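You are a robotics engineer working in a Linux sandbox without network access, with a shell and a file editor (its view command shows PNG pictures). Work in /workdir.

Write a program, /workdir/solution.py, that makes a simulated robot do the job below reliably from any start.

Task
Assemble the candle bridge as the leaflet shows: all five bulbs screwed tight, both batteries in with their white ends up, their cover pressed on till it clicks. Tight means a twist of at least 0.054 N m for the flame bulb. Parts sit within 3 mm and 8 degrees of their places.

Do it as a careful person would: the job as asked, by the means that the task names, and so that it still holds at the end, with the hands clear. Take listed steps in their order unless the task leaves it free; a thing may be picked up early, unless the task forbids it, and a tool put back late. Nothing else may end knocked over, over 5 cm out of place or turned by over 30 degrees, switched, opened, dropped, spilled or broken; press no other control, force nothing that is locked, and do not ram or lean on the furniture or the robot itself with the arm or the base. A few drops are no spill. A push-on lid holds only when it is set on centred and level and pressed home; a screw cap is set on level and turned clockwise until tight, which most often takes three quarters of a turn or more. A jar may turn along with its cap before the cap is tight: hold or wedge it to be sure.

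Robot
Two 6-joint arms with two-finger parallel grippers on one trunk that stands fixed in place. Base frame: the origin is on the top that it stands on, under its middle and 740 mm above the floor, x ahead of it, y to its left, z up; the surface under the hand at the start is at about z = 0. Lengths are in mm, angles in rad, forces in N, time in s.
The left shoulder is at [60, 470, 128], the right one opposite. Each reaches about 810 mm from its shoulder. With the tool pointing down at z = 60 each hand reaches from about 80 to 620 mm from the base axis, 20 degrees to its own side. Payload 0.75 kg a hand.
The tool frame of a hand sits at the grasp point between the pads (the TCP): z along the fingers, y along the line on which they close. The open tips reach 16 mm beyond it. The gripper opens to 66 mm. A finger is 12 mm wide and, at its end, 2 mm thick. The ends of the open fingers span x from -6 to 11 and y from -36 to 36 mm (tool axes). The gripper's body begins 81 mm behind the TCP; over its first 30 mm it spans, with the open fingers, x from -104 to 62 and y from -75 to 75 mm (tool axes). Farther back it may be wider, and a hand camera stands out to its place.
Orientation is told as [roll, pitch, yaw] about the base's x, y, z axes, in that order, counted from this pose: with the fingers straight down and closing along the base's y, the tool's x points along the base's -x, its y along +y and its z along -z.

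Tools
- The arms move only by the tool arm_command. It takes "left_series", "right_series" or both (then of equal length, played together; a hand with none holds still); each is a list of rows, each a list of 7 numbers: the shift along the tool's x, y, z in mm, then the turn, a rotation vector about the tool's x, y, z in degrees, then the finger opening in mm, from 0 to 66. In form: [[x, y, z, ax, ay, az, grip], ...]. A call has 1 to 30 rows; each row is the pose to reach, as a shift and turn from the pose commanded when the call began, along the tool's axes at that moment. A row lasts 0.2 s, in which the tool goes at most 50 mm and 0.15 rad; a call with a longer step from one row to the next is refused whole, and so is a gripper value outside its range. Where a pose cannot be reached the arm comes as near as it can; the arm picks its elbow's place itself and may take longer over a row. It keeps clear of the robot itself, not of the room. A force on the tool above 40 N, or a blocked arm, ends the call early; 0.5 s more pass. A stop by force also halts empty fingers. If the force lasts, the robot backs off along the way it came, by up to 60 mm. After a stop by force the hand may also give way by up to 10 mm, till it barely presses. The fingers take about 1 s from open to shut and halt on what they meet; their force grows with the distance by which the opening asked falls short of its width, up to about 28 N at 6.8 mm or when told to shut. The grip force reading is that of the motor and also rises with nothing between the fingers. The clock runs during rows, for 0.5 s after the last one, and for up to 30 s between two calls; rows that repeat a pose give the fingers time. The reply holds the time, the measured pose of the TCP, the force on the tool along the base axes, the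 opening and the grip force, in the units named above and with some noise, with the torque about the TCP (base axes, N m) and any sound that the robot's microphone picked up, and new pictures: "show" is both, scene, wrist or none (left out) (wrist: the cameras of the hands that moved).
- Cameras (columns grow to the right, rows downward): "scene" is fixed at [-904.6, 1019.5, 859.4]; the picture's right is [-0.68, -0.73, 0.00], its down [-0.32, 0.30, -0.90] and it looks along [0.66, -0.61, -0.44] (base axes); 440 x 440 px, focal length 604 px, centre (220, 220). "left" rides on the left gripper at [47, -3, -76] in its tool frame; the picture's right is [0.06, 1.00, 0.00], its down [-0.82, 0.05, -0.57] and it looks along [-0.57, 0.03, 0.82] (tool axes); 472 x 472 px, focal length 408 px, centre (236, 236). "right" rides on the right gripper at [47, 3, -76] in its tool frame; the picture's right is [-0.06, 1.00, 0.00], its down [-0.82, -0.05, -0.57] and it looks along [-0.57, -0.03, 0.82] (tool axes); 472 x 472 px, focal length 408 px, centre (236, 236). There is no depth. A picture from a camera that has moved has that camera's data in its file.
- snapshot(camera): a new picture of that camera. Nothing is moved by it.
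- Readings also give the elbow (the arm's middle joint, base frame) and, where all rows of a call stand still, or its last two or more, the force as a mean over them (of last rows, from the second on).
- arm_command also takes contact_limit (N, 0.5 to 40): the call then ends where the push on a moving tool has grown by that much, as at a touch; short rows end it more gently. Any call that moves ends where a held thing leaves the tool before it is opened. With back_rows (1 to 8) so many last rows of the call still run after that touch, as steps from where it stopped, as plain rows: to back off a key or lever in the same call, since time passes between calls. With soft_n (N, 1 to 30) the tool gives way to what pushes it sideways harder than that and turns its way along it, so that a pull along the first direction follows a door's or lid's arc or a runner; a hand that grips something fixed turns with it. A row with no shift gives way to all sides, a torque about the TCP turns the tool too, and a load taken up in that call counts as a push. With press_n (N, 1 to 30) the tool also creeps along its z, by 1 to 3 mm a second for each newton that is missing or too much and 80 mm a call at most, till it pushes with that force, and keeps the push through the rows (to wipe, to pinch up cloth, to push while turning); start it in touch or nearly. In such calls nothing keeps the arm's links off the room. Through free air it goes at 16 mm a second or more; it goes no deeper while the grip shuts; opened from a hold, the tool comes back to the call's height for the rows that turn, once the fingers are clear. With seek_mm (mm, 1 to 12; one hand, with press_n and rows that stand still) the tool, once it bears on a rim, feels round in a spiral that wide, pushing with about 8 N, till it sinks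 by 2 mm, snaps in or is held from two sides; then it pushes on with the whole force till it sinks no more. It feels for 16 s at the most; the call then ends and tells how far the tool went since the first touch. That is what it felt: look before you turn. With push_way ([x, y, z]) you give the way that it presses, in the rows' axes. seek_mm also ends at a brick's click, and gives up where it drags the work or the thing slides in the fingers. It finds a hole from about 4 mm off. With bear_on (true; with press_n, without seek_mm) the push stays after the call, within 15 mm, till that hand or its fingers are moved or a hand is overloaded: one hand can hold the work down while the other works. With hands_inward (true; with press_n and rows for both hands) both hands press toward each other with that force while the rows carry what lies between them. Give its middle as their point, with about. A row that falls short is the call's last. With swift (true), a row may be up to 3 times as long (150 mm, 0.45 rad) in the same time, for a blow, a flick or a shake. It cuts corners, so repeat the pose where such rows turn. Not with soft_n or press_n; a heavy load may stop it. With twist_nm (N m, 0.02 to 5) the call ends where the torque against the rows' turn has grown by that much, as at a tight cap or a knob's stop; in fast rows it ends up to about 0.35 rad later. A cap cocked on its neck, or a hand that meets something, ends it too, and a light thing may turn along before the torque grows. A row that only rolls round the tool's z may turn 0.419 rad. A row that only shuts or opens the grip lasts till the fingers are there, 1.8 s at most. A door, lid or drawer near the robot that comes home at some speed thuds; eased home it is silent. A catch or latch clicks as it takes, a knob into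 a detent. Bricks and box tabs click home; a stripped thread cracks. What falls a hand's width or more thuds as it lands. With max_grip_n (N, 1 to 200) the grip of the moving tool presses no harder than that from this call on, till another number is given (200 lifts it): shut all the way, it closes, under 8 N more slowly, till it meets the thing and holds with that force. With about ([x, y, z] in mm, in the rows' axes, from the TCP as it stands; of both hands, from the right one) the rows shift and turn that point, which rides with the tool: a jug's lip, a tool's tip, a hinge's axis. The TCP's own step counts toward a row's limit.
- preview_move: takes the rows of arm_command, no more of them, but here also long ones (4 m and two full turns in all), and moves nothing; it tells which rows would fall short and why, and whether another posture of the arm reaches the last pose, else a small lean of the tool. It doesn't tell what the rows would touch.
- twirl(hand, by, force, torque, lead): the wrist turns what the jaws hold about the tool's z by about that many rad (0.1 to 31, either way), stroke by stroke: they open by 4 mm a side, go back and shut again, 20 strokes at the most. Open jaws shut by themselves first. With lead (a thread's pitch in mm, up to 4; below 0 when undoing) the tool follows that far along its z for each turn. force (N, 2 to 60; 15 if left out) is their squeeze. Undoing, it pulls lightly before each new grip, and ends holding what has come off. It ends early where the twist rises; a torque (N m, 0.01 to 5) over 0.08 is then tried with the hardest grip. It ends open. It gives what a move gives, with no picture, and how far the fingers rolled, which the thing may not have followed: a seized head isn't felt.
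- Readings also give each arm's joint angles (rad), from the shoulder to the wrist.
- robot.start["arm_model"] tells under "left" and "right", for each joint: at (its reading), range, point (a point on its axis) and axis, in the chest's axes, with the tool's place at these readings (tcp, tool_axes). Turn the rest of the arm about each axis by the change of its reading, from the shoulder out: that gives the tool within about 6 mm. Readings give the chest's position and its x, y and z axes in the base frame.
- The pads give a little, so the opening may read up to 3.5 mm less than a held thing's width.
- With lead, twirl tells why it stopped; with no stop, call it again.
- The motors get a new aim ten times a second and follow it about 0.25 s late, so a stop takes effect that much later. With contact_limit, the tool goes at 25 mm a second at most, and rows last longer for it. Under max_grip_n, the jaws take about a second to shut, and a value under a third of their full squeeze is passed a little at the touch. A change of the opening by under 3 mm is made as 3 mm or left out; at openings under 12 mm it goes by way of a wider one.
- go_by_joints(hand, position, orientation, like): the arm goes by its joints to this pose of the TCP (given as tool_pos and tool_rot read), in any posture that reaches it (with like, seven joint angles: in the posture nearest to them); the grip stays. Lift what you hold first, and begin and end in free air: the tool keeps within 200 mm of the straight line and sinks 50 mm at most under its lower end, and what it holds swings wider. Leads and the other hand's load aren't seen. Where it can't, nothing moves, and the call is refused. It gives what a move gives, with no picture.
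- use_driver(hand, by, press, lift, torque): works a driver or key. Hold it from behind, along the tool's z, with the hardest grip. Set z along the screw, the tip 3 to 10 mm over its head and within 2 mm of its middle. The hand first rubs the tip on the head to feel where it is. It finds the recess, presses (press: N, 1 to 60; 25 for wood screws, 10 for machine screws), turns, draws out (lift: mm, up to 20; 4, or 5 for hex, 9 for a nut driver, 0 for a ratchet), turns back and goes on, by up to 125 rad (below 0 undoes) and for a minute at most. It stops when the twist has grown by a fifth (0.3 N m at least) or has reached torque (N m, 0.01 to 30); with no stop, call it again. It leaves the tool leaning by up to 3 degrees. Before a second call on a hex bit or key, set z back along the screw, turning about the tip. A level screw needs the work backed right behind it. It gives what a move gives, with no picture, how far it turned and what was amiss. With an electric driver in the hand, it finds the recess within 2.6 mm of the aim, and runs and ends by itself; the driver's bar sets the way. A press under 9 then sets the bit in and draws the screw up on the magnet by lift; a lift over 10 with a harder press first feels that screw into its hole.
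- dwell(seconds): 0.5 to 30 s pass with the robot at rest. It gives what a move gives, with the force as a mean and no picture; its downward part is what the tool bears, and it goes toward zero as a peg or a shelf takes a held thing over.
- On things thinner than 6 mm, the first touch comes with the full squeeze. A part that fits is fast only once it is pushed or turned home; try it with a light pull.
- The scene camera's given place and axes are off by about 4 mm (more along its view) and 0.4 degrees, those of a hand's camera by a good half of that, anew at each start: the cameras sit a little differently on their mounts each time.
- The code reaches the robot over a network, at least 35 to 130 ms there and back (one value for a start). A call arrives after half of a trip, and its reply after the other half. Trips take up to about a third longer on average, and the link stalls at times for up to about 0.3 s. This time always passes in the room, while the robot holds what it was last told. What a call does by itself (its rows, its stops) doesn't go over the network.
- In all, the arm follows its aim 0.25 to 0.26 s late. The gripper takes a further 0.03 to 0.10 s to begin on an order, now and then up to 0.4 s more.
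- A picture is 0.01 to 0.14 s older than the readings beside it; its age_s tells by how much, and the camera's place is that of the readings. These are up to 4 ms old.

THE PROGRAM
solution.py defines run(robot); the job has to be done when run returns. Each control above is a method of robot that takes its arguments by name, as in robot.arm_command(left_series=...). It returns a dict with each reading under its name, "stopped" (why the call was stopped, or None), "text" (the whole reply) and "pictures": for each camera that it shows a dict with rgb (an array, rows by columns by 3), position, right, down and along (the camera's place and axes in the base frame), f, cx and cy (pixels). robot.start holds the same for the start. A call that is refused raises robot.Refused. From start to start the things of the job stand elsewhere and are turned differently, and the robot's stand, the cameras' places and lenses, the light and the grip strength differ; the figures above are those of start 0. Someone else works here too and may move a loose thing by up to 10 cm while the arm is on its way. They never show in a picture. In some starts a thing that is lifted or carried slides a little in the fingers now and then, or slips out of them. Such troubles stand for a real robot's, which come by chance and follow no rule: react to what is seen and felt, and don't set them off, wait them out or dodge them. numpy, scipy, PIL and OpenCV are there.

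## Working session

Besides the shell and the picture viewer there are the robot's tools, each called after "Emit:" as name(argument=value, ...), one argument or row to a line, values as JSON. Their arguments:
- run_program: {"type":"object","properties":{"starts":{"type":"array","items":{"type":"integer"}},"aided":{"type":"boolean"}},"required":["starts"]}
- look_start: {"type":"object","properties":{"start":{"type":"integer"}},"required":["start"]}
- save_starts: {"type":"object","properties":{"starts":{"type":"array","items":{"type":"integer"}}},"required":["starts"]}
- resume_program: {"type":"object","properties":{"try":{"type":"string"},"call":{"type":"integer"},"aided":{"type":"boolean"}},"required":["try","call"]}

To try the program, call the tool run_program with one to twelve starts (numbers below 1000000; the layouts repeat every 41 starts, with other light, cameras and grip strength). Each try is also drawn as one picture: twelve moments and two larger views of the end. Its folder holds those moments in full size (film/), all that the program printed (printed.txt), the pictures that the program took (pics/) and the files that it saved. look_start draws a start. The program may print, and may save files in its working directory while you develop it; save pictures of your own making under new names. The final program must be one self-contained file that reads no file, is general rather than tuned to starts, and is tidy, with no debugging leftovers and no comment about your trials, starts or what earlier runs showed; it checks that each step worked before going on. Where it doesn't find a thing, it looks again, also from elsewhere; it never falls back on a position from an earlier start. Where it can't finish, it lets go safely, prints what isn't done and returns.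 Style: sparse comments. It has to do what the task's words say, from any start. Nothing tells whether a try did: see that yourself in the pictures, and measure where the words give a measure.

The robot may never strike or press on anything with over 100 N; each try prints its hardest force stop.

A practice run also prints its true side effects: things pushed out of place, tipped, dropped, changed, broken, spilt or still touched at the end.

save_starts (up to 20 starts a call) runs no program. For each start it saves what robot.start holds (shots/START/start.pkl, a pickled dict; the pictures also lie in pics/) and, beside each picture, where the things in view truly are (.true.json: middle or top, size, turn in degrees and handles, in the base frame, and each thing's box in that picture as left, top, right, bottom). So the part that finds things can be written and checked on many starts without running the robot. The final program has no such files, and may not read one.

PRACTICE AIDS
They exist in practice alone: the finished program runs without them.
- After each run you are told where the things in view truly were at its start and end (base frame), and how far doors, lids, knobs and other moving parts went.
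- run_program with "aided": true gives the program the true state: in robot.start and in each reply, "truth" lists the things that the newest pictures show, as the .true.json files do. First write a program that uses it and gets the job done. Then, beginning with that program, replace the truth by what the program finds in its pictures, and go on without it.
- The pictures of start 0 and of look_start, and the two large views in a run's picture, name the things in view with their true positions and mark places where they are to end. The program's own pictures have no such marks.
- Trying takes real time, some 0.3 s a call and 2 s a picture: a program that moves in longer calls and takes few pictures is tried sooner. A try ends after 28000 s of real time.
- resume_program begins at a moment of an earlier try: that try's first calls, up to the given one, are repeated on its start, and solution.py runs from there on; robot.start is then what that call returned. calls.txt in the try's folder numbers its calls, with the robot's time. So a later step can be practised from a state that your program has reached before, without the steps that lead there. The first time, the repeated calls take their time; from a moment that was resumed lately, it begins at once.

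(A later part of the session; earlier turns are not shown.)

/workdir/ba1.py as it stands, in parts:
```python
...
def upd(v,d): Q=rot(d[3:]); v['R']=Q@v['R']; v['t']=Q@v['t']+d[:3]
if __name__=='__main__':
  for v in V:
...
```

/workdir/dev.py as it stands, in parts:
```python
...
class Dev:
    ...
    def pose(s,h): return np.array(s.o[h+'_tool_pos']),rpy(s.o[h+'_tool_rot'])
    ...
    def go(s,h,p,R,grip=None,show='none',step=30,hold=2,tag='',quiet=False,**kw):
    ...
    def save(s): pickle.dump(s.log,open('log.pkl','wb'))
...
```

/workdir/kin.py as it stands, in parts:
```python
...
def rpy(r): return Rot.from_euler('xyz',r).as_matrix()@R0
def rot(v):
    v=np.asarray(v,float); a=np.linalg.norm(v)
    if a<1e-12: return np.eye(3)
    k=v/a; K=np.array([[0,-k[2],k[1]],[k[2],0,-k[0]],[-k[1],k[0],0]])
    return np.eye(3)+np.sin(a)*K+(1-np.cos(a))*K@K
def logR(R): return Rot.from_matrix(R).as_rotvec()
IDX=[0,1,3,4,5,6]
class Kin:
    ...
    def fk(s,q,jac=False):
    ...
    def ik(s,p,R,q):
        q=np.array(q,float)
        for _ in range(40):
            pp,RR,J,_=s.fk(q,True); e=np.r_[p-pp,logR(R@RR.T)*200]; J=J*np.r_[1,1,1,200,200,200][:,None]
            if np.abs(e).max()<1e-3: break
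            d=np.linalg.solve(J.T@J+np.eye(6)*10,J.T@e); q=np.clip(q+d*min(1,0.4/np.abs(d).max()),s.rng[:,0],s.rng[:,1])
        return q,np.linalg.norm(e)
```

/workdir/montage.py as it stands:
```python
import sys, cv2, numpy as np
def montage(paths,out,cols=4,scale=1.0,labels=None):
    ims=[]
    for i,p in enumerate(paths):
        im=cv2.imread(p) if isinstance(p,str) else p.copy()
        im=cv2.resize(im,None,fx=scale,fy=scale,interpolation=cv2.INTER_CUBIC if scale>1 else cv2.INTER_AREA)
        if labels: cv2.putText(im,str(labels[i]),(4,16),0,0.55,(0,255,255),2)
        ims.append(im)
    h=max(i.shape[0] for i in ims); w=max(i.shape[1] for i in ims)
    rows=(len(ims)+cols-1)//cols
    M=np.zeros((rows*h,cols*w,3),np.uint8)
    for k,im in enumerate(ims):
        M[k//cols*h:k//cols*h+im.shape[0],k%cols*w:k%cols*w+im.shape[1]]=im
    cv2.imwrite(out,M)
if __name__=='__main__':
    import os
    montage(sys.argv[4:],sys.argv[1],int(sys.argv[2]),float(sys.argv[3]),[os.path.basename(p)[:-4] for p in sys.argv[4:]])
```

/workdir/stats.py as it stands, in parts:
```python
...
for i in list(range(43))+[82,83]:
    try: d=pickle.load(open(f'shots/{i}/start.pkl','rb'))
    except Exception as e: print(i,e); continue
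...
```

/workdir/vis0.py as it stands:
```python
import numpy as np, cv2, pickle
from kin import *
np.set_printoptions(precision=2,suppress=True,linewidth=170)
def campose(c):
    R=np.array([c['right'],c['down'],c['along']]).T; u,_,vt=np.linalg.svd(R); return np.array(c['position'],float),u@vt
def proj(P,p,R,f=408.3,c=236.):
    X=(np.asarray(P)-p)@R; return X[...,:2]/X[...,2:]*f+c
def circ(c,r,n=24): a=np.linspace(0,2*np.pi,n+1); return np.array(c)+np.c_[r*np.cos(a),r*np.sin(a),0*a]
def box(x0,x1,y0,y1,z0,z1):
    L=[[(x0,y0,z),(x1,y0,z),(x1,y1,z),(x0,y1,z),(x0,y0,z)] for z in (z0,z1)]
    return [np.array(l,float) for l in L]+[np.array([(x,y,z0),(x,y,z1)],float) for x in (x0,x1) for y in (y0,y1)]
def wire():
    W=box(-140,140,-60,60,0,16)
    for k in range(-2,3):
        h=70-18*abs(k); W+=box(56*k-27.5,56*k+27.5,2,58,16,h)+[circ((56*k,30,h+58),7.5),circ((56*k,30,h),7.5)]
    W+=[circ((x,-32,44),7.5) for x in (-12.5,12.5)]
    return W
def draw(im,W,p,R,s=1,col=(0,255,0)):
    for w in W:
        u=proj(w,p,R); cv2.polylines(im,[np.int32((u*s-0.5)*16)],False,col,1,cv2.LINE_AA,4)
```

View /workdir/v/a.png

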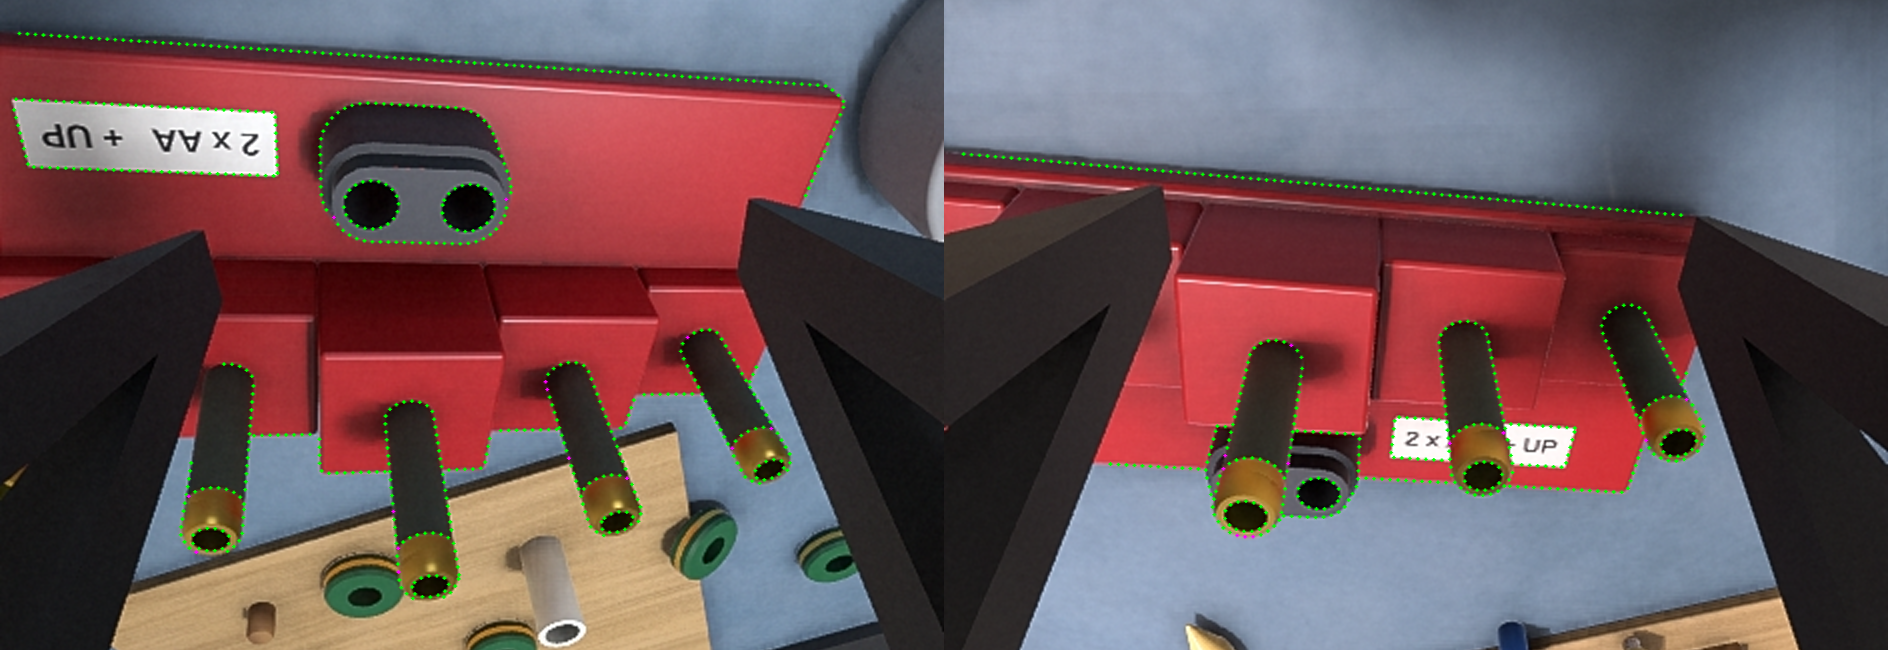

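```bash
cd /workdir; cat > err0.py <<'E'
from hull import *
from vis0 import campose
import pickle
from scipy.optimize import least_squares
np.set_printoptions(precision=2,suppress=True,linewidth=170)
L=pickle.load(open('runs/006_start0/log.pkl','rb'))
M,V=pickle.load(open('ba1.pkl','rb'))
Rb=rot([0,0,np.radians(-23)]); tb=np.array([213,-21,0])
for h in('right','left'):
    K=Kin(L[0],h); D=[]
    for i,hh,R,t in V:
        if hh!=h or i in(16,): continue
        o=L[i]; Rt=Rb@R.T; pt=tb-Rt@t
        p,Rr=campose(o['pictures'][h]); Rtool=rpy(o[h+'_tool_rot']); ptool=np.array(o[h+'_tool_pos'])
        q,_=K.ik(ptool,Rtool,np.array(o[h+'_joint angles'])[IDX])
        dR=Rt@Rr.T; tcp=pt+dR@(ptool-p)
        w=logR(dR); _,_,J,_=K.fk(q,True)
        dq=np.linalg.solve(J,np.r_[tcp-ptool,w])
        print(h,i,q,'dTCP',tcp-ptool,'rot',np.degrees(w),'tool',np.degrees(Rtool.T@w),'dq',np.degrees(dq))
E
python3 err0.py
```

```text
right 2 [1.27 0.51 0.82 0.23 1.98 1.21] dTCP [-9.14  5.    1.1 ] rot [3.58 2.13 3.81] tool [-2.69  1.31 -4.78] dq [ 0.26 -1.36  2.17  2.34 -2.9  -3.77]
right 3 [1.16 0.51 1.03 0.22 1.98 0.3 ] dTCP [-7.54  3.2   0.49] rot [3.99 2.53 3.17] tool [-2.76 -1.12 -4.85] dq [-0.02 -1.56  2.38  2.42 -2.69 -4.08]
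right 4 [1.27 0.5  0.9  0.04 2.12 0.32] dTCP [-8.    2.97 -1.21] rot [2.91 3.26 3.9 ] tool [-2.63 -0.89 -5.15] dq [ 0.08 -1.37  2.17  2.61 -2.46 -3.75]
right 5 [ 1.27 -0.26  1.95  0.    1.27  0.27] dTCP [-10.58   3.11   0.39] rot [1.94 0.56 3.63] tool [-2.11 -1.15 -3.38] dq [ 1.03 -1.1   1.16  1.62 -1.74 -2.85]
right 6 [ 1.31 -0.34  2.05 -0.15  1.23  0.12] dTCP [-10.85   2.2   -0.59] rot [1.22 0.78 3.74] tool [-1.89 -1.32 -3.29] dq [ 1.11 -1.11  1.09  1.59 -1.36 -2.74]
right 7 [ 1.35 -0.08  1.77 -0.17  1.36  0.15] dTCP [-9.93  2.34 -0.98] rot [1.11 1.35 3.9 ] tool [-2.07 -1.18 -3.55] dq [ 0.62 -0.89  1.06  1.85 -1.54 -3.3 ]
right 8 [ 1.14  0.03  1.71  0.13  1.35 -0.16] dTCP [-7.48  2.53  0.68] rot [2.82 0.46 3.32] tool [-1.52 -2.16 -3.49] dq [ 0.26 -1.37  1.79  1.89 -2.34 -3.71]
right 9 [ 1.15 -0.12  1.79 -0.04  1.38 -0.31] dTCP [-8.44  2.51  0.29] rot [1.96 0.74 3.77] tool [-1.23 -2.11 -3.56] dq [ 0.43 -1.27  1.38  1.8  -1.73 -3.48]
right 10 [ 1.21  0.3   1.12 -0.06  1.96 -0.3 ] dTCP [-6.95  2.47 -0.83] rot [2.32 2.57 4.23] tool [-1.59 -2.05 -4.81] dq [ 0.01 -1.18  1.59  2.31 -1.9  -3.9 ]
right 11 [ 1.2   0.14  1.31 -0.07  1.84 -0.42] dTCP [-7.38  2.67 -0.81] rot [2.11 2.03 4.31] tool [-1.21 -2.21 -4.56] dq [ 0.14 -1.13  1.41  2.11 -1.8  -3.84]
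right 12 [ 0.96 -0.25  1.97  0.15  1.24 -0.68] dTCP [-6.24  2.59  1.4 ] rot [ 2.47 -0.63  3.22] tool [-0.05 -2.45 -3.3 ] dq [ 0.31 -1.5   1.52  1.6  -1.95 -3.51]
right 13 [ 1.12  0.19  1.22 -0.    1.85 -0.56] dTCP [-6.46  3.09  0.02] rot [2.44 1.62 4.27] tool [-0.88 -2.32 -4.55] dq [ 0.04 -1.11  1.41  2.05 -1.81 -3.94]
right 14 [ 1.07  0.12  1.41 -0.07  1.68 -0.72] dTCP [-6.    2.32 -0.47] rot [2.19 1.32 4.16] tool [-0.41 -2.47 -4.19] dq [-0.04 -1.27  1.6   1.95 -1.92 -4.  ]
right 15 [ 1.27  0.63  0.79 -0.21  2.06 -0.65] dTCP [-4.5   1.85 -2.53] rot [1.73 3.14 4.29] tool [-0.7 -2.4 -5. ] dq [-0.16 -1.51  2.55  2.33 -2.53 -3.86]
right 17 [ 1.33  0.58  0.67 -0.5   2.2  -1.08] dTCP [-2.78  2.08 -3.  ] rot [0.33 3.18 4.74] tool [ 0.32 -2.1  -5.3 ] dq [-0.09 -1.34  2.2   2.37 -2.08 -3.66]
right 18 [ 1.32  0.65  0.71 -0.32  2.01 -1.01] dTCP [-3.45  2.6  -2.71] rot [0.92 2.76 4.62] tool [ 0.19 -2.38 -4.91] dq [-0.18 -1.33  2.29  2.21 -2.4  -3.87]
right 19 [ 1.22  0.36  1.24 -0.19  1.64 -1.  ] dTCP [-5.13  2.66 -1.3 ] rot [1.53 1.94 4.12] tool [ 0.27 -2.45 -4.13] dq [-0.1  -0.99  1.44  1.92 -2.   -4.  ]
left 21 [1.35 0.59 0.88 0.05 1.86 0.81] dTCP [0.37 2.42 0.22] rot [ 1.05 -1.43 -3.11] tool [-2.13 -0.95  2.72] dq [ 0.74  0.21 -0.37 -2.11  1.   -2.58]
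left 22 [1.31 0.28 1.39 0.04 1.59 0.43] dTCP [1.11 4.43 0.4 ] rot [ 1.25 -1.45 -3.54] tool [-2.35  0.01  3.26] dq [ 0.68 -0.12  0.12 -2.05  0.95 -2.62]
left 23 [1.25 0.45 0.91 0.06 1.98 0.11] dTCP [0.54 3.04 1.17] rot [ 1.24 -1.14 -2.9 ] tool [-2.12  0.77  2.49] dq [ 0.67  0.23 -0.54 -2.04  1.28 -2.62]
left 24 [ 1.18 -0.2   1.99  0.11  1.08 -0.13] dTCP [ 1.53  7.3  -1.9 ] rot [ 1.59 -2.06 -3.78] tool [-1.31  1.22  4.23] dq [ 0.13 -0.47  0.54 -1.68  0.95 -3.31]
left 25 [ 1.25  0.54  0.96  0.01  1.96 -0.03] dTCP [0.9  3.23 1.97] rot [ 1.3  -0.86 -3.07] tool [-2.11  1.03  2.52] dq [ 0.63  0.13 -0.41 -2.1   1.24 -2.72]
left 26 [ 1.14 -0.15  1.78  0.02  1.35 -0.28] dTCP [ 2.43  6.27 -0.72] rot [ 1.79 -1.68 -3.49] tool [-1.36  1.41  3.78] dq [ 0.2  -0.25  0.27 -1.78  0.94 -3.21]
left 27 [ 1.24  0.69  0.5  -0.11  2.18 -0.39] dTCP [0.02 2.33 2.36] rot [ 1.59 -0.78 -2.51] tool [-1.36  1.56  2.27] dq [ 0.6   0.93 -1.91 -2.18  1.97 -3.02]
left 28 [ 1.3   0.23  1.38 -0.16  1.63 -0.33] dTCP [2.14 4.75 1.56] rot [ 1.77 -1.23 -3.33] tool [-1.59  1.42  3.34] dq [ 0.46 -0.23  0.3  -1.93  0.85 -2.99]
left 29 [ 0.93 -0.13  1.96  0.26  1.13 -0.85] dTCP [ 1.27  7.81 -2.26] rot [ 1.71 -1.56 -3.89] tool [-0.14  2.03  4.04] dq [-0.13 -0.16  0.21 -1.76  1.22 -3.43]
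left 30 [ 1.17  0.38  1.21  0.02  1.56 -0.66] dTCP [2.17 5.41 0.13] rot [ 1.64 -1.35 -3.4 ] tool [-0.82  2.    3.38] dq [ 0.3  -0.09  0.08 -1.88  1.07 -3.05]
left 31 [ 1.17  0.29  1.33  0.01  1.54 -0.66] dTCP [2.27 5.62 0.31] rot [ 1.66 -1.3  -3.48] tool [-0.82  1.99  3.45] dq [ 0.29 -0.13  0.12 -1.87  1.06 -3.09]
left 32 [ 1.27  0.27  1.19 -0.06  1.83 -0.59] dTCP [2.57 4.58 1.74] rot [ 1.6  -1.1  -3.09] tool [-1.08  1.94  2.89] dq [ 0.4   0.   -0.16 -1.99  1.19 -3.02]
left 33 [ 1.06  0.31  1.3   0.01  1.5  -0.81] dTCP [1.86 5.42 0.42] rot [ 1.89 -1.26 -3.43] tool [-0.53  2.11  3.49] dq [ 0.3  -0.03 -0.08 -1.91  1.16 -3.06]
left 34 [ 0.79 -0.01  1.79  0.34  1.28 -1.19] dTCP [ 1.09  7.71 -2.19] rot [ 1.65 -1.33 -3.74] tool [0.51 2.22 3.64] dq [-0.08  0.04 -0.1  -1.95  1.39 -3.14]
left 35 [ 1.28  0.67  0.66 -0.21  2.04 -0.73] dTCP [1.09 3.02 3.06] rot [ 1.83 -0.82 -2.72] tool [-0.92  1.98  2.58] dq [ 0.51  0.37 -0.85 -2.17  1.44 -3.16]
left 36 [ 0.77  0.06  1.75  0.33  1.24 -1.29] dTCP [ 1.09  7.17 -2.16] rot [ 1.72 -1.28 -3.82] tool [0.76 2.13 3.75] dq [-0.05  0.14 -0.23 -1.95  1.42 -3.15]
left 37 [ 1.35  0.67  0.57 -0.31  2.19 -0.78] dTCP [0.4  2.62 3.48] rot [ 1.85 -0.7  -2.38] tool [-0.82  1.92  2.28] dq [ 0.55  0.54 -1.15 -2.34  1.52 -3.28]
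left 38 [ 1.47  0.74  0.63 -0.51  2.03 -0.98] dTCP [0.44 2.62 4.33] rot [ 2.31 -1.02 -2.43] tool [-0.68  2.15  2.69] dq [ 0.57  0.16 -0.35 -2.33  1.08 -3.32]
```

```bash
cd /workdir; cat > err1.py <<'E'
from hull import *
from vis0 import campose
import pickle
from scipy.optimize import least_squares
np.set_printoptions(precision=2,suppress=True,linewidth=170)
L=pickle.load(open('runs/006_start0/log.pkl','rb'))
M,V=pickle.load(open('ba1.pkl','rb'))
H=('right','left'); K={h:Kin(L[0],h) for h in H}; D=[]
for i,h,R,t in V:
    if i==16: continue
    o=L[i]; p,Rr=campose(o['pictures'][h]); Rtool=rpy(o[h+'_tool_rot']); ptool=np.array(o[h+'_tool_pos'])
    q,_=K[h].ik(ptool,Rtool,np.array(o[h+'_joint angles'])[IDX])
    _,_,J,P=K[h].fk(q,True)
    qc,_=K[h].ik(*o['cmd'][h],q)
    coms=[(P[1]+P[2])/2,(P[2]+P[3])/2,(P[3]+P[4])/2,P[5],ptool*.3+P[5]*.7]; ms=[.8,.3,.4,.1,.6]
    tau=np.array([sum(m*9.8*np.cross(c-P[j],[0,0,-1])@J[3:,j]/1000 for k,(c,m) in enumerate(zip(coms,ms)) if k+1>=j) for j in range(6)])
    mot=J.T@np.r_[np.array(o[h+'_force'])/1000,o[h+'_ft_torque']]
    D.append(dict(i=i,h=h,R=R,t=t,q=q,pc=Rtool.T@(p-ptool),Rc=Rtool.T@Rr,tau=tau,lag=qc-q,mot=mot,p=p,Rr=Rr))
    if __name__=='__main__':print(h,i,'lag',np.degrees(qc-q),'mot',mot,'tau',tau,'pc',D[-1]['pc'],np.degrees(logR(D[-1]['Rc']@[d for d in D if d['h']==h][0]['Rc'].T)))
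def fit(blocks,show=False):
    sizes=dict(off=6,cam=6,grav=6,back=6,base=6,scale=6,link=3)
    def res(x,pr=True):
        Rb=rot([0,0,np.radians(-23+x[2])]); tb=np.array([213+x[0],-21+x[1],0]); r=[]
        for d in D:
            k=3+H.index(d['h'])*sum(sizes[b] for b in blocks); v={b:np.zeros(n) for b,n in sizes.items()}
            for b in blocks: v[b]=x[k:k+sizes[b]]; k+=sizes[b]
            q=d['q']+np.radians(v['off']+v['grav']*d['tau']+v['back']*np.sign(d['mot'])+v['scale']*d['q'])
            p,R,J,P=K[d['h']].fk(q,True)
            p=p+v['link'][0]*(P[2]-P[1])/300+v['link'][1]*(P[4]-P[2])/300
            p=p+R@(d['pc']+v['cam'][:3]); R=R@rot(np.radians(v['cam'][3:]))@d['Rc']
            Q=rot(np.radians(v['base'][3:])); p=Q@(p-P[0])+P[0]+v['base'][:3]; R=Q@R
            Rt=Rb@d['R'].T; pt=tb-Rt@d['t']; c=np.array([0,0,200.])
            r.append(np.r_[p+R@c-pt-Rt@c,np.degrees(logR(R@Rt.T))*4])
        r=np.array(r)
        return np.r_[r.ravel(),x[:3]*1,x[3:]*.05] if pr else r/[1,1,1,4,4,4]
    s=least_squares(res,np.zeros(3+2*sum(sizes[b] for b in blocks)))
    r=res(s.x,False); print(blocks,'rms',r.std(0),s.x[:3]); print(s.x[3:].reshape(2,-1))
    if show: print(r)
if __name__=='__main__':
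  for b in (['off'],['off','cam'],['off','cam','grav'],['off','cam','back'],['off','cam','base'],['off','cam','link'],['off','cam','grav','back']): fit(b)
E
python3 err1.py | awk 'NR%2==0 || NR>35'
```

```text
right 3 lag [-0.25 -1.25  0.75  0.11 -0.58 -0.36] mot [ 0.05 -0.86 -2.92  0.44 -2.23  0.  ] tau [ 0.    6.5   3.01 -0.18 -0.31 -0.  ] pc [ 47.23   2.73 -75.62] [ 0.04 -0.03  0.05]
right 5 lag [-0.03 -1.07  0.59  0.14 -0.98 -0.17] mot [-0.19 -0.41 -4.99  0.06 -2.78  0.06] tau [ 0.    3.14  3.46 -0.    0.16  0.  ] pc [ 46.88   2.43 -75.94] [0.06 0.01 0.06]
right 7 lag [-0.13  0.46 -0.35 -0.   -0.67 -0.05] mot [-0.5   1.19  5.02  0.35  2.52  0.01] tau [0.   4.03 3.39 0.15 0.08 0.  ] pc [ 46.82   2.54 -76.01] [0.07 0.1  0.04]
right 9 lag [-0.18 -1.52  0.88  0.23 -0.84 -0.59] mot [-0.01 -0.25 -4.74 -0.01 -3.36  0.  ] tau [0.   3.82 3.4  0.03 0.08 0.  ] pc [ 47.02   2.29 -75.9 ] [0.05 0.03 0.05]
right 11 lag [-0.45 -1.86  0.82  0.19 -0.95 -0.39] mot [ 0.3  -0.25 -5.27 -0.06 -3.45  0.05] tau [ 0.    4.96  3.17  0.06 -0.13 -0.  ] pc [ 47.04   2.61 -76.19] [0.12 0.06 0.06]
right 13 lag [ 0.24  0.16 -0.08  0.06 -0.56  0.32] mot [-0.3   1.32  5.06 -0.05  2.89 -0.09] tau [ 0.    5.22  3.18  0.   -0.11 -0.  ] pc [ 47.11   2.54 -75.75] [0.04 0.13 0.08]
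right 15 lag [ 0.07  0.29 -0.52 -0.12 -0.06 -0.2 ] mot [-0.98  2.16  5.95  0.29  4.48 -0.05] tau [ 0.    6.95  3.    0.16 -0.28 -0.  ] pc [ 47.26   2.62 -75.98] [-0.03  0.14  0.1 ]
right 18 lag [-0.36  0.03  0.71  0.39 -0.74  0.49] mot [ 0.55 -2.78 -2.07 -0.31 -0.29 -0.02] tau [ 0.    7.08  3.05  0.25 -0.18 -0.  ] pc [ 47.17   2.87 -75.8 ] [-0.04  0.17  0.09]
left 21 lag [-0.04  0.4   0.21  0.24 -0.88 -0.32] mot [ 0.24  2.51  5.81 -0.14  4.04  0.07] tau [ 0.    6.97  3.15 -0.04 -0.16 -0.  ] pc [ 44.88  -2.62 -75.87] [0. 0. 0.]
left 23 lag [-0.36 -0.03  0.89  0.42 -1.23 -0.43] mot [0.62 2.27 5.53 0.   3.51 0.07] tau [ 0.    6.35  3.08 -0.05 -0.18  0.  ] pc [ 45.6   -1.44 -75.94] [-0.02 -0.07  0.04]
left 25 lag [ 0.12  0.27  0.41 -0.05 -0.73  0.16] mot [-0.54  1.64  5.15 -0.15  3.38 -0.06] tau [ 0.    6.65  3.04 -0.   -0.28  0.  ] pc [ 45.81  -1.29 -75.81] [-0.08 -0.02  0.01]
left 27 lag [ 0.04 -0.85  2.55  0.1  -2.07  0.11] mot [-0.8   2.9   5.04  0.02  4.4   0.  ] tau [ 0.    7.06  2.89  0.08 -0.2  -0.  ] pc [ 46.27  -1.13 -75.53] [-0.12 -0.04  0.05]
left 29 lag [-0.14 -0.91  1.13  0.41 -1.67 -0.43] mot [-0.39 -0.38 -4.54  0.3  -2.5  -0.02] tau [ 0.    3.75  3.39 -0.2   0.15  0.  ] pc [ 46.89  -1.1  -75.54] [-0.1  -0.03  0.01]
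left 31 lag [ 0.   -1.75  1.31 -0.02 -1.65  0.1 ] mot [-0.51 -0.31 -5.1  -0.11 -3.63  0.02] tau [ 0.    5.82  3.32 -0.01 -0.01  0.  ] pc [ 46.83  -0.88 -75.2 ] [-0.01 -0.04  0.05]
left 33 lag [-0.17  0.39  1.03  0.34 -1.35 -0.03] mot [ 0.13 -2.64 -2.6  -0.03 -0.46  0.03] tau [ 0.    5.97  3.36 -0.01  0.03 -0.  ] pc [ 46.97  -1.1  -75.53] [-0.07 -0.04  0.02]
left 35 lag [ 0.16 -0.44  1.73  0.45 -1.44  0.59] mot [-0.98  2.71  5.6   0.25  4.49 -0.06] tau [ 0.    7.15  3.03  0.16 -0.19 -0.  ] pc [ 46.87  -1.17 -75.23] [-0.02 -0.05  0.06]
left 37 lag [-0.03  0.62 -0.45  0.21 -0.34 -0.02] mot [-1.42  2.28  4.89  0.2   4.28 -0.03] tau [ 0.    6.98  2.89  0.21 -0.23 -0.  ] pc [ 46.95  -0.81 -75.5 ] [-0.09  0.03  0.09]
['off'] rms [1.24 0.99 0.44 0.09 0.09 0.06] [2.4  1.52 0.7 ]
[[-0.24 -0.61  0.84  2.06 -1.81 -4.94]
 [ 0.17 -0.41  0.59 -1.95  0.72 -2.52]]
['off', 'cam'] rms [0.21 0.19 0.35 0.07 0.06 0.02] [1.55 1.79 0.86]
[[-0.07 -0.13  0.28  2.1  -1.81 -2.33  2.96 -2.   -0.47 -0.01  0.14 -2.58]
 [ 0.19  0.05  0.59 -1.97  0.37 -2.34  2.26 -1.9  -3.65  0.04 -0.04 -0.03]]
['off', 'cam', 'grav'] rms [0.24 0.16 0.21 0.07 0.06 0.03] [0.96 1.04 0.82]
[[-0.03 -0.7   1.05  2.1  -1.78 -2.57  2.74 -1.68  0.41 -0.03  0.24 -2.26  0.    0.05 -0.18  0.35  0.37 -0.02]
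 [ 0.3   0.05  0.5  -2.    0.26 -4.39  1.83 -3.55 -4.    0.09 -0.03 -2.13 -0.    0.    0.04 -0.09 -0.25  0.  ]]
['off', 'cam', 'back'] rms [0.2  0.18 0.34 0.07 0.05 0.02] [1.49 1.75 0.86]
[[-0.06 -0.14  0.29  2.1  -1.81 -2.12  2.95 -2.18 -0.43 -0.01  0.14 -2.79 -0.01  0.02 -0.   -0.01  0.   -0.  ]
 [ 0.2   0.05  0.6  -1.98  0.36 -2.58  2.27 -2.1  -3.7   0.05 -0.04 -0.27 -0.   -0.    0.01 -0.   -0.    0.01]]
['off', 'cam', 'base'] rms [0.16 0.13 0.15 0.05 0.03 0.02] [0.01 0.   0.24]
[[-0.43  0.06  0.05  2.17 -1.81 -3.51  2.73 -1.63 -1.02 -0.04  0.2  -1.56 -7.88 -0.92 -0.61  0.   -0.11 -0.43]
 [ 0.39  0.    0.7  -1.83  0.29 -0.57  2.69  0.25 -3.37  0.2  -0.12  1.79  4.15 -0.13  0.54  0.14 -0.3  -0.39]]
['off', 'cam', 'link'] rms [0.22 0.17 0.24 0.07 0.06 0.03] [1.02 0.29 0.82]
[[-0.05 -0.02  0.2   2.09 -1.89 -2.79  3.1  -1.59 -1.63 -0.03  0.17 -2.07 -0.72 -2.1  -0.  ]
 [ 0.3   0.04  0.57 -1.97  0.38 -3.53  1.79 -2.98 -2.8   0.05 -0.02 -1.28  0.8   0.58  0.  ]]
['off', 'cam', 'grav', 'back'] rms [0.22 0.15 0.21 0.07 0.07 0.03] [0.93 0.99 0.8 ]
[[-0.03 -0.73  1.02  2.11 -1.75 -2.33  2.75 -1.88  0.57 -0.02  0.25 -2.49 -0.    0.06 -0.18  0.38  0.41 -0.   -0.01  0.01 -0.01 -0.01  0.01 -0.03]
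 [ 0.31  0.06  0.55 -2.    0.26 -4.37  1.9  -3.5  -4.02  0.09 -0.03 -2.11  0.    0.    0.02 -0.11 -0.29  0.01 -0.01 -0.   -0.01 -0.   -0.01  0.01]]
```

```bash
cd /workdir; cat > t.py <<'E'
import pickle,numpy as np,cv2
from kin import *
from vis0 import campose
from montage import montage
np.set_printoptions(precision=2,suppress=True,linewidth=170)
ims=[]
for h in('left','right'):
    A=[];P=[];W=[]
    for i in range(43):
        d=pickle.load(open(f'shots/{i}/start.pkl','rb')); c=d['pictures'][h]; A.append(c['rgb'])
        p,Rr=campose(c); Rt=rpy(d[h+'_tool_rot']); P.append(Rt.T@(p-d[h+'_tool_pos'])); W.append(Rt.T@Rr)
        assert c['f']==408.3 and c['rgb'].shape[0]==472
    Rm=Rot.from_matrix(W).mean().as_matrix()
    print(h,np.mean(P,0),np.std(P,0),np.degrees([logR(w@Rm.T) for w in W]).std(0)); print(np.round(Rm.T,4).tolist())
    ims.append(np.mean(A,0).astype(np.uint8)[:,:,::-1])
    ims.append((np.mean(np.max(A,axis=3)<75,0)*255).astype(np.uint8)[...,None].repeat(3,2))
montage(ims,'v/a.png',4)
E
python3 t.py
```

```text
left [ 47.23  -2.73 -75.43] [1.1  1.43 0.14] [0.05 0.06 0.06]
[[0.0599, 0.9982, 0.0], [-0.8165, 0.049, -0.5752], [-0.5742, 0.0344, 0.818]]
right [ 47.08   2.79 -75.94] [0.21 0.27 0.2 ] [0.06 0.07 0.06]
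[[-0.0599, 0.9982, -0.0001], [-0.8165, -0.049, -0.5752], [-0.5742, -0.0344, 0.818]]
```

View /workdir/v/a.png

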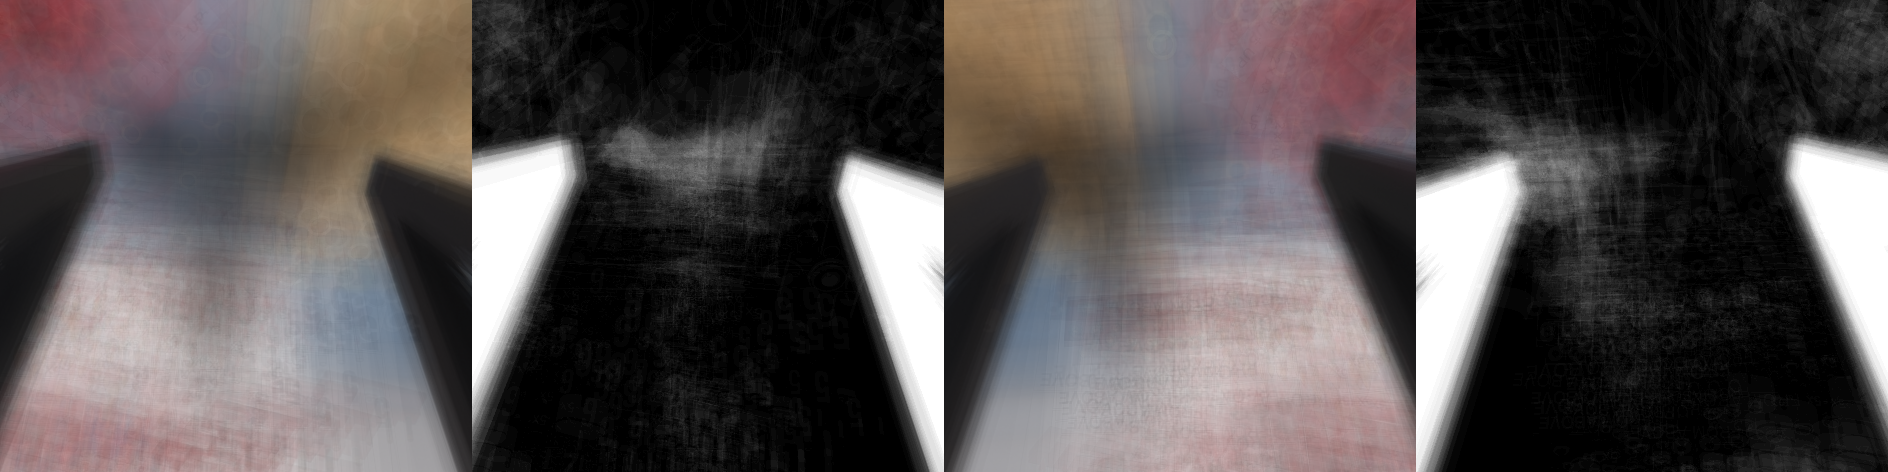

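```bash
cd /workdir; cat > t.py <<'E'
from err1 import *
RC={'left':np.array([[0.0599, 0.9982, 0.0], [-0.8165, 0.049, -0.5752], [-0.5742, 0.0344, 0.818]]).T,'right':np.array([[-0.0599, 0.9982, 0], [-0.8165, -0.049, -0.5752], [-0.5742, -0.0344, 0.818]]).T}
for d in D:
    o=L[d['i']]; h=d['h']; p,R=K[h].fk(np.array(o[h+'_joint angles'])[IDX])
    pc=np.array([47.1,2.8 if h=='right' else -2.8,-75.9])
    if d['i']%3==0: print(h,p-o[h+'_tool_pos'],d['p']-o[h+'_tool_pos']-R@pc)
    d['pc']=pc; d['Rc']=Rot.from_matrix(RC[h]).as_matrix()
for b in (['off','cam'],['off','cam','grav'],['off','cam','base'],['off','cam','link'],['off','cam','scale'],['off','cam','grav','base']): fit(b)
E
python3 t.py
```

```text
right [ 0.05 -0.25 -0.46] [-0.04 -0.23 -0.21]
right [-0.35 -0.31  0.39] [-0.06 -0.01  0.19]
right [ 0.15 -0.29  0.41] [0.56 0.11 0.12]
right [-0.19  0.05 -0.72] [0.15 0.05 0.06]
right [-0.19  0.26  0.07] [ 0.13 -0.04  0.14]
right [-0.49  0.25 -0.26] [ 0.03 -0.22 -0.09]
left [0.04 0.15 0.16] [ 1.83 -0.84 -0.45]
left [ 0.13  0.2  -0.53] [ 1.77 -0.72 -0.59]
left [ 0.27  0.08 -0.62] [ 1.67 -0.61 -0.58]
left [-0.64  0.18 -0.32] [ 1.31 -0.45 -0.5 ]
left [-0.25 -0.12  0.17] [ 1.63 -0.69 -0.31]
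left [-0.09 -0.42 -0.13] [ 1.49 -0.94 -0.54]
['off', 'cam'] rms [0.2  0.18 0.33 0.08 0.06 0.04] [0.99 2.3  1.  ]
[[ 0.   -0.09  0.18  2.04 -1.77 -3.15  2.76 -1.49 -0.34 -0.    0.16 -1.79]
 [ 0.08  0.03  0.63 -2.    0.27 -0.93  1.85 -0.7  -3.27  0.03  0.01  1.41]]
['off', 'cam', 'grav'] rms [0.23 0.19 0.23 0.07 0.07 0.04] [0.64 1.47 0.93]
[[ 0.01 -0.65  0.68  2.04 -1.74 -3.09  2.56 -1.44  0.5  -0.02  0.24 -1.78  0.    0.05 -0.1   0.29  0.29 -0.02]
 [ 0.16  0.17  0.33 -2.03  0.15 -0.96  1.63 -0.61 -3.89  0.06  0.01  1.38 -0.   -0.01  0.09 -0.24 -0.37 -0.01]]
['off', 'cam', 'base'] rms [0.15 0.14 0.18 0.06 0.04 0.04] [0.   0.   0.27]
[[-0.42  0.11  0.    2.15 -1.78 -3.36  2.58 -1.86 -0.77 -0.05  0.21 -1.7  -7.53 -1.11 -0.47  0.03 -0.17 -0.43]
 [ 0.4  -0.06  0.8  -1.83  0.2  -1.04  2.33 -0.47 -2.91  0.16 -0.08  1.31  6.26 -0.72  0.55  0.13 -0.3  -0.4 ]]
['off', 'cam', 'link'] rms [0.2  0.18 0.28 0.08 0.06 0.04] [0.65 0.43 0.95]
[[-0.02  0.    0.12  2.04 -1.85 -3.16  2.99 -1.54 -1.61 -0.02  0.19 -1.75 -0.87 -2.18  0.  ]
 [ 0.17 -0.02  0.62 -1.99  0.33 -0.85  1.5  -0.82 -1.72  0.01  0.02  1.45  1.35  1.15  0.  ]]
['off', 'cam', 'scale'] rms [0.22 0.2  0.22 0.08 0.06 0.05] [0.62 1.26 0.96]
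[[-0.38 -0.51  0.26  2.04 -1.47 -3.13  2.26 -1.51  1.12 -0.03  0.24 -1.78  0.3   0.36  0.06 -0.14 -0.11  0.  ]
 [ 0.44  0.23  0.61 -2.01 -0.34 -0.91  1.92 -0.7  -4.7   0.04 -0.    1.38 -0.22 -0.09  0.03  0.16  0.25  0.02]]
['off', 'cam', 'grav', 'base'] rms [0.14 0.14 0.17 0.05 0.04 0.04] [0.   0.01 0.27]
[[-0.42 -0.03 -0.59  2.15 -1.78 -3.36  2.52 -1.86 -0.75 -0.04  0.21 -1.7  -0.    0.02  0.18 -0.07 -0.15 -0.02 -7.56 -1.15 -0.51 -0.01 -0.15 -0.42]
 [ 0.4  -0.01  0.88 -1.84  0.15 -1.02  2.29 -0.49 -2.89  0.17 -0.07  1.31 -0.    0.   -0.    0.1  -0.13 -0.02  6.37 -0.92  0.63  0.03 -0.33 -0.4 ]]
```

```bash
cd /workdir; cat >> dev.py <<'E'
OFF0={'right':np.radians([-0.24,-0.61,0.84,2.06,-1.81,-3.3]),'left':np.radians([0.17,-0.41,0.59,-1.95,0.72,-2.5])}
def nominal(D,h,p,R,off=OFF0):
    if np.shape(R)==(3,): R=rpy(np.radians(R))
    q,e=D.K[h].ik(np.array(p,float),R,D.q(h)); assert e<0.1
    return D.K[h].fk(q-off[h])
def gotrue(D,h,p,R,iters=2,**kw):
    pn,Rn=nominal(D,h,p,R)
    pm,Rm=D.pose(h); pc,Rc=D.cmd[h]
    if np.linalg.norm(pn-pm)>60: o=D.go(h,pn,Rn,**kw)
    for i in range(iters):
        pm,Rm=D.pose(h); pc,Rc=D.cmd[h]
        o=D.go(h,pc+pn-pm,Rn@Rm.T@Rc,**kw)
    pm,Rm=D.pose(h); print('   off target',pm-pn,np.degrees(logR(Rm@Rn.T)))
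    return o
E
cat > solution.py <<'E'
import sys; sys.path.insert(0,'/workdir')
from dev import *
def run(robot):
    D=Dev(robot); h='right'
    D.go('left',[300,250,200],[0,0,0])
    for hh in ('left','right'):
        D.go(hh,[300,250,130] if hh=='left' else [300,-330,130],[0,25,0])
        for g in (66,50,36,22,12,0):
            D.go(hh,*D.cmd[hh],grip=g,hold=4,show='wrist')
        D.go(hh,[300,250,200] if hh=='left' else [300,-300,200],[0,0,0],grip=66)
    Rb=rot([0,0,np.radians(-23)]); c=np.array([215,-19,0])+Rb@[0,30,0]
    gotrue(D,h,c+[0,0,170],[0,0,-23],show='none')
    gotrue(D,h,c+[0,0,110],[0,0,-23],step=10)
    gotrue(D,h,c+[0,0,85],[0,0,-23],step=10,show='wrist',iters=1)
    gotrue(D,h,c+[0,0,60],[0,0,-23],step=5,iters=1,show='both')
    D.go(h,*D.cmd[h],grip=0,hold=6,show='wrist')
    p,R=D.cmd[h]
    D.go(h,p+[0,0,50],R,step=6,show='both')
    print(robot.dwell(seconds=1)['text'])
    R2=rot([0,0,np.radians(40)])@R
    D.go(h,p+[50,-50,50],R2,step=10,show='both')
    D.go(h,p+[50,-50,0],R2,step=5,show='both')
    D.go(h,p+[50,-50,0],R2,grip=66,hold=5)
    D.go(h,p+[50,-50,130],R2,step=15,show='both')
    D.save()
E
```

```text
(no output)
```

Emit:
run_program(
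  starts=[0],
  aided=true,
)

```text
start 0: the program ran to its end; ended at 61 s after 31 calls; force stops 0; side effects: none; picture: runs/007_start0/film.png
truly, at the start (base frame, mm): candle bridge middle [213.0, -21.0, 64.0], turned -23.0 degrees; candle collar middle [127.0, 204.0, 14.0], turned -168.0 degrees; candle sleeve middle [400.0, 220.0, 32.0], turned -13.0 degrees; candle collar middle [54.0, 263.0, 7.0], turned 93.0 degrees; candle sleeve middle [398.0, 345.0, 32.0], turned 56.0 degrees; candle collar middle [294.0, 156.0, 15.0], turned -54.0 degrees; candle sleeve middle [350.0, 325.0, 32.0], turned -90.0 degrees; candle collar middle [247.0, 248.0, 15.0], turned 47.0 degrees; candle sleeve middle [207.0, 177.0, 32.0], turned -102.0 degrees; battery middle [251.0, -220.0, 25.0], turned -24.0 degrees; battery middle [235.0, -434.0, 33.0], turned -152.0 degrees; flame bulb middle [150.0, -362.0, 34.0], turned -96.0 degrees; flame bulb middle [109.0, -181.0, 9.0], turned -176.0 degrees; flame bulb middle [186.0, -443.0, 34.0], turned 111.0 degrees; flame bulb middle [371.0, -456.0, 34.0], turned 33.0 degrees; flame bulb middle [307.0, -238.0, 34.0], turned 54.0 degrees
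truly, at the end (base frame, mm): candle bridge middle [284.0, -71.0, 64.0], turned 17.0 degrees; candle collar middle [127.0, 204.0, 14.0], turned -168.0 degrees; candle sleeve middle [400.0, 220.0, 32.0], turned -13.0 degrees; candle collar middle [54.0, 263.0, 7.0], turned 93.0 degrees; candle sleeve middle [398.0, 345.0, 32.0], turned 56.0 degrees; candle sleeve middle [258.0, 341.0, 32.0], turned -66.0 degrees; candle collar middle [294.0, 156.0, 15.0], turned -54.0 degrees; candle collar middle [247.0, 248.0, 15.0], turned 47.0 degrees; candle sleeve middle [207.0, 177.0, 32.0], turned -102.0 degrees; battery middle [251.0, -220.0, 25.0], turned -24.0 degrees; battery middle [235.0, -434.0, 33.0], turned -152.0 degrees; flame bulb middle [150.0, -362.0, 34.0], turned -96.0 degrees; flame bulb middle [109.0, -181.0, 9.0], turned -176.0 degrees; flame bulb middle [186.0, -443.0, 34.0], turned 111.0 degrees; flame bulb middle [371.0, -456.0, 34.0], turned 33.0 degrees; flame bulb middle [307.0, -238.0, 34.0], turned 54.0 degrees
.13 -3.26  0.42] [-0.59  0.1   0.15] F [-7.6, -24.4, -7.7] g 65.9 0.0 None 34.7
19  right [230.57   7.21 168.76] err [-0.77 -4.21  0.64] [-0.82  0.02  0.2 ] F [-5.8, -21.9, -6.0] g 65.9 0.1 None 35.9
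20  right [231.2    8.17 168.54] err [-1.2  -3.37  0.56] [-0.9  -0.13 -0.08] F [-7.3, -23.1, -6.7] g 65.9 0.1 None 37.2
   off target [-0.43  0.84 -0.08] [-0.08 -0.15 -0.29]
21  right [231.69   7.55 108.58] err [-0.99 -0.55  5.22] [-0.26 -0.4  -0.17] F [0.4, 4.4, 5.9] g 65.9 0.0 None 39.4
22  right [231.49   4.73 103.92] err [-1.59 -0.03  4.48] [ 0.05 -0.31 -0.15] F [0.2, 2.8, 6.4] g 65.9 0.0 None 40.5
   off target [-0.6   0.52 -0.74] [0.31 0.09 0.01]
23  right [232.03   4.28  79.61] err [-1.93 -0.18  4.69] [-0.01 -0.07  0.16] F [0.5, 3.5, 5.6] g 65.9 0.2 None 42.1
   off target [-0.34 -0.16  0.21] [-0.06  0.24  0.31]
24  right [232.29   4.51  54.32] err [-1.59 -0.21  4.58] [0.07 0.06 0.17] F [1.4, 3.2, 5.9] g 65.9 0.1 None 44.3
   off target [ 0.34 -0.02 -0.11] [0.08 0.13 0.01]
25  right [232.29   4.51  54.32] err [-1.69 -1.21  3.08] [-0.24  0.08  0.16] F [-3.6, -10.2, 4.6] g 51.8 28.3 None 46.5
26  right [232.29   4.51 104.32] err [ -2.59  -6.01 -23.82] [-3.22  1.    0.03] F [-3.0, -8.6, -13.1] g 51.8 28.1 None 49.3
clock: 50.9
left_tool_pos: [299.8, 251.3, 202.2]
left_tool_rot: [0.005, 0.013, -0.003]
left_force: [3.7, -1.9, 0.2]
left_mean force: [2.68, -2.41, -0.06]
left_ft_torque: [-0.01, 0.02, -0.02]
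left_grip_width: 65.5
left_finger_force: 0.1
left_joint angles: [0.737, -0.103, 0.0, 1.775, 0.005, 1.482, 0.733]
left_elbow: [81.1, 451.2, 432.8]
right_tool_pos: [229.6, -1.0, 81.2]
right_tool_rot: [-0.08, -0.045, -0.445]
right_force: [-2.3, -6.9, -13.0]
right_mean force: [-2.75, -7.34, -13.64]
right_ft_torque: [0.36, -0.13, -0.05]
right_grip_width: 51.8
right_finger_force: 27.9
right_joint angles: [1.237, 0.613, 0.0, 1.155, -0.037, 1.457, 1.689]
right_elbow: [132.1, -261.0, 339.0]
chest position: [-0.1, -0.0, 127.9]
chest axes: [[1.0, 0.0, -0.0001], [0.0, 1.0, 0.0], [0.0001, 0.0, 1.0]]
27  right [282.29 -45.49 104.32] err [ -3.79  -3.01 -26.02] [-3.3   1.5  -0.29] F [10.1, 21.4, -9.6] g 51.8 28.0 None 53.4
28  right [282.29 -45.49  54.32] err [-3.09 -1.31  3.08] [-0.61  0.23 -0.14] F [2.7, 10.4, 12.2] g 51.8 27.9 None 56.6
29  right [282.29 -45.49  54.32] err [-1.99 -1.21  2.48] [-0.54 -0.05 -0.03] F [0.8, 1.9, 3.6] g 65.8 0.0 None 58.6
30  right [282.29 -45.49 184.32] err [ -1.09  -0.01 -19.02] [-2.57  0.97 -0.18] F [-0.7, -1.5, -8.7] g 65.8 0.1 None 61.4
```

```bash
cd /workdir; python3 -c "
from vis0 import *
from montage import montage
L=pickle.load(open('runs/007_start0/log.pkl','rb'))
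ims=[];lb=[]
for i in [10,12,13,14,15,24,25,26]:
    o=L[i]; c=o['pictures'].get('right'); 
    if c: ims.append((255*(c['rgb'][:,:,::-1]/255.)**0.7).astype(np.uint8)); lb.append((i,o['right_grip_width']))
montage(ims,'v/a.png',4,1,lb)
"
```

```text
(no output)
```

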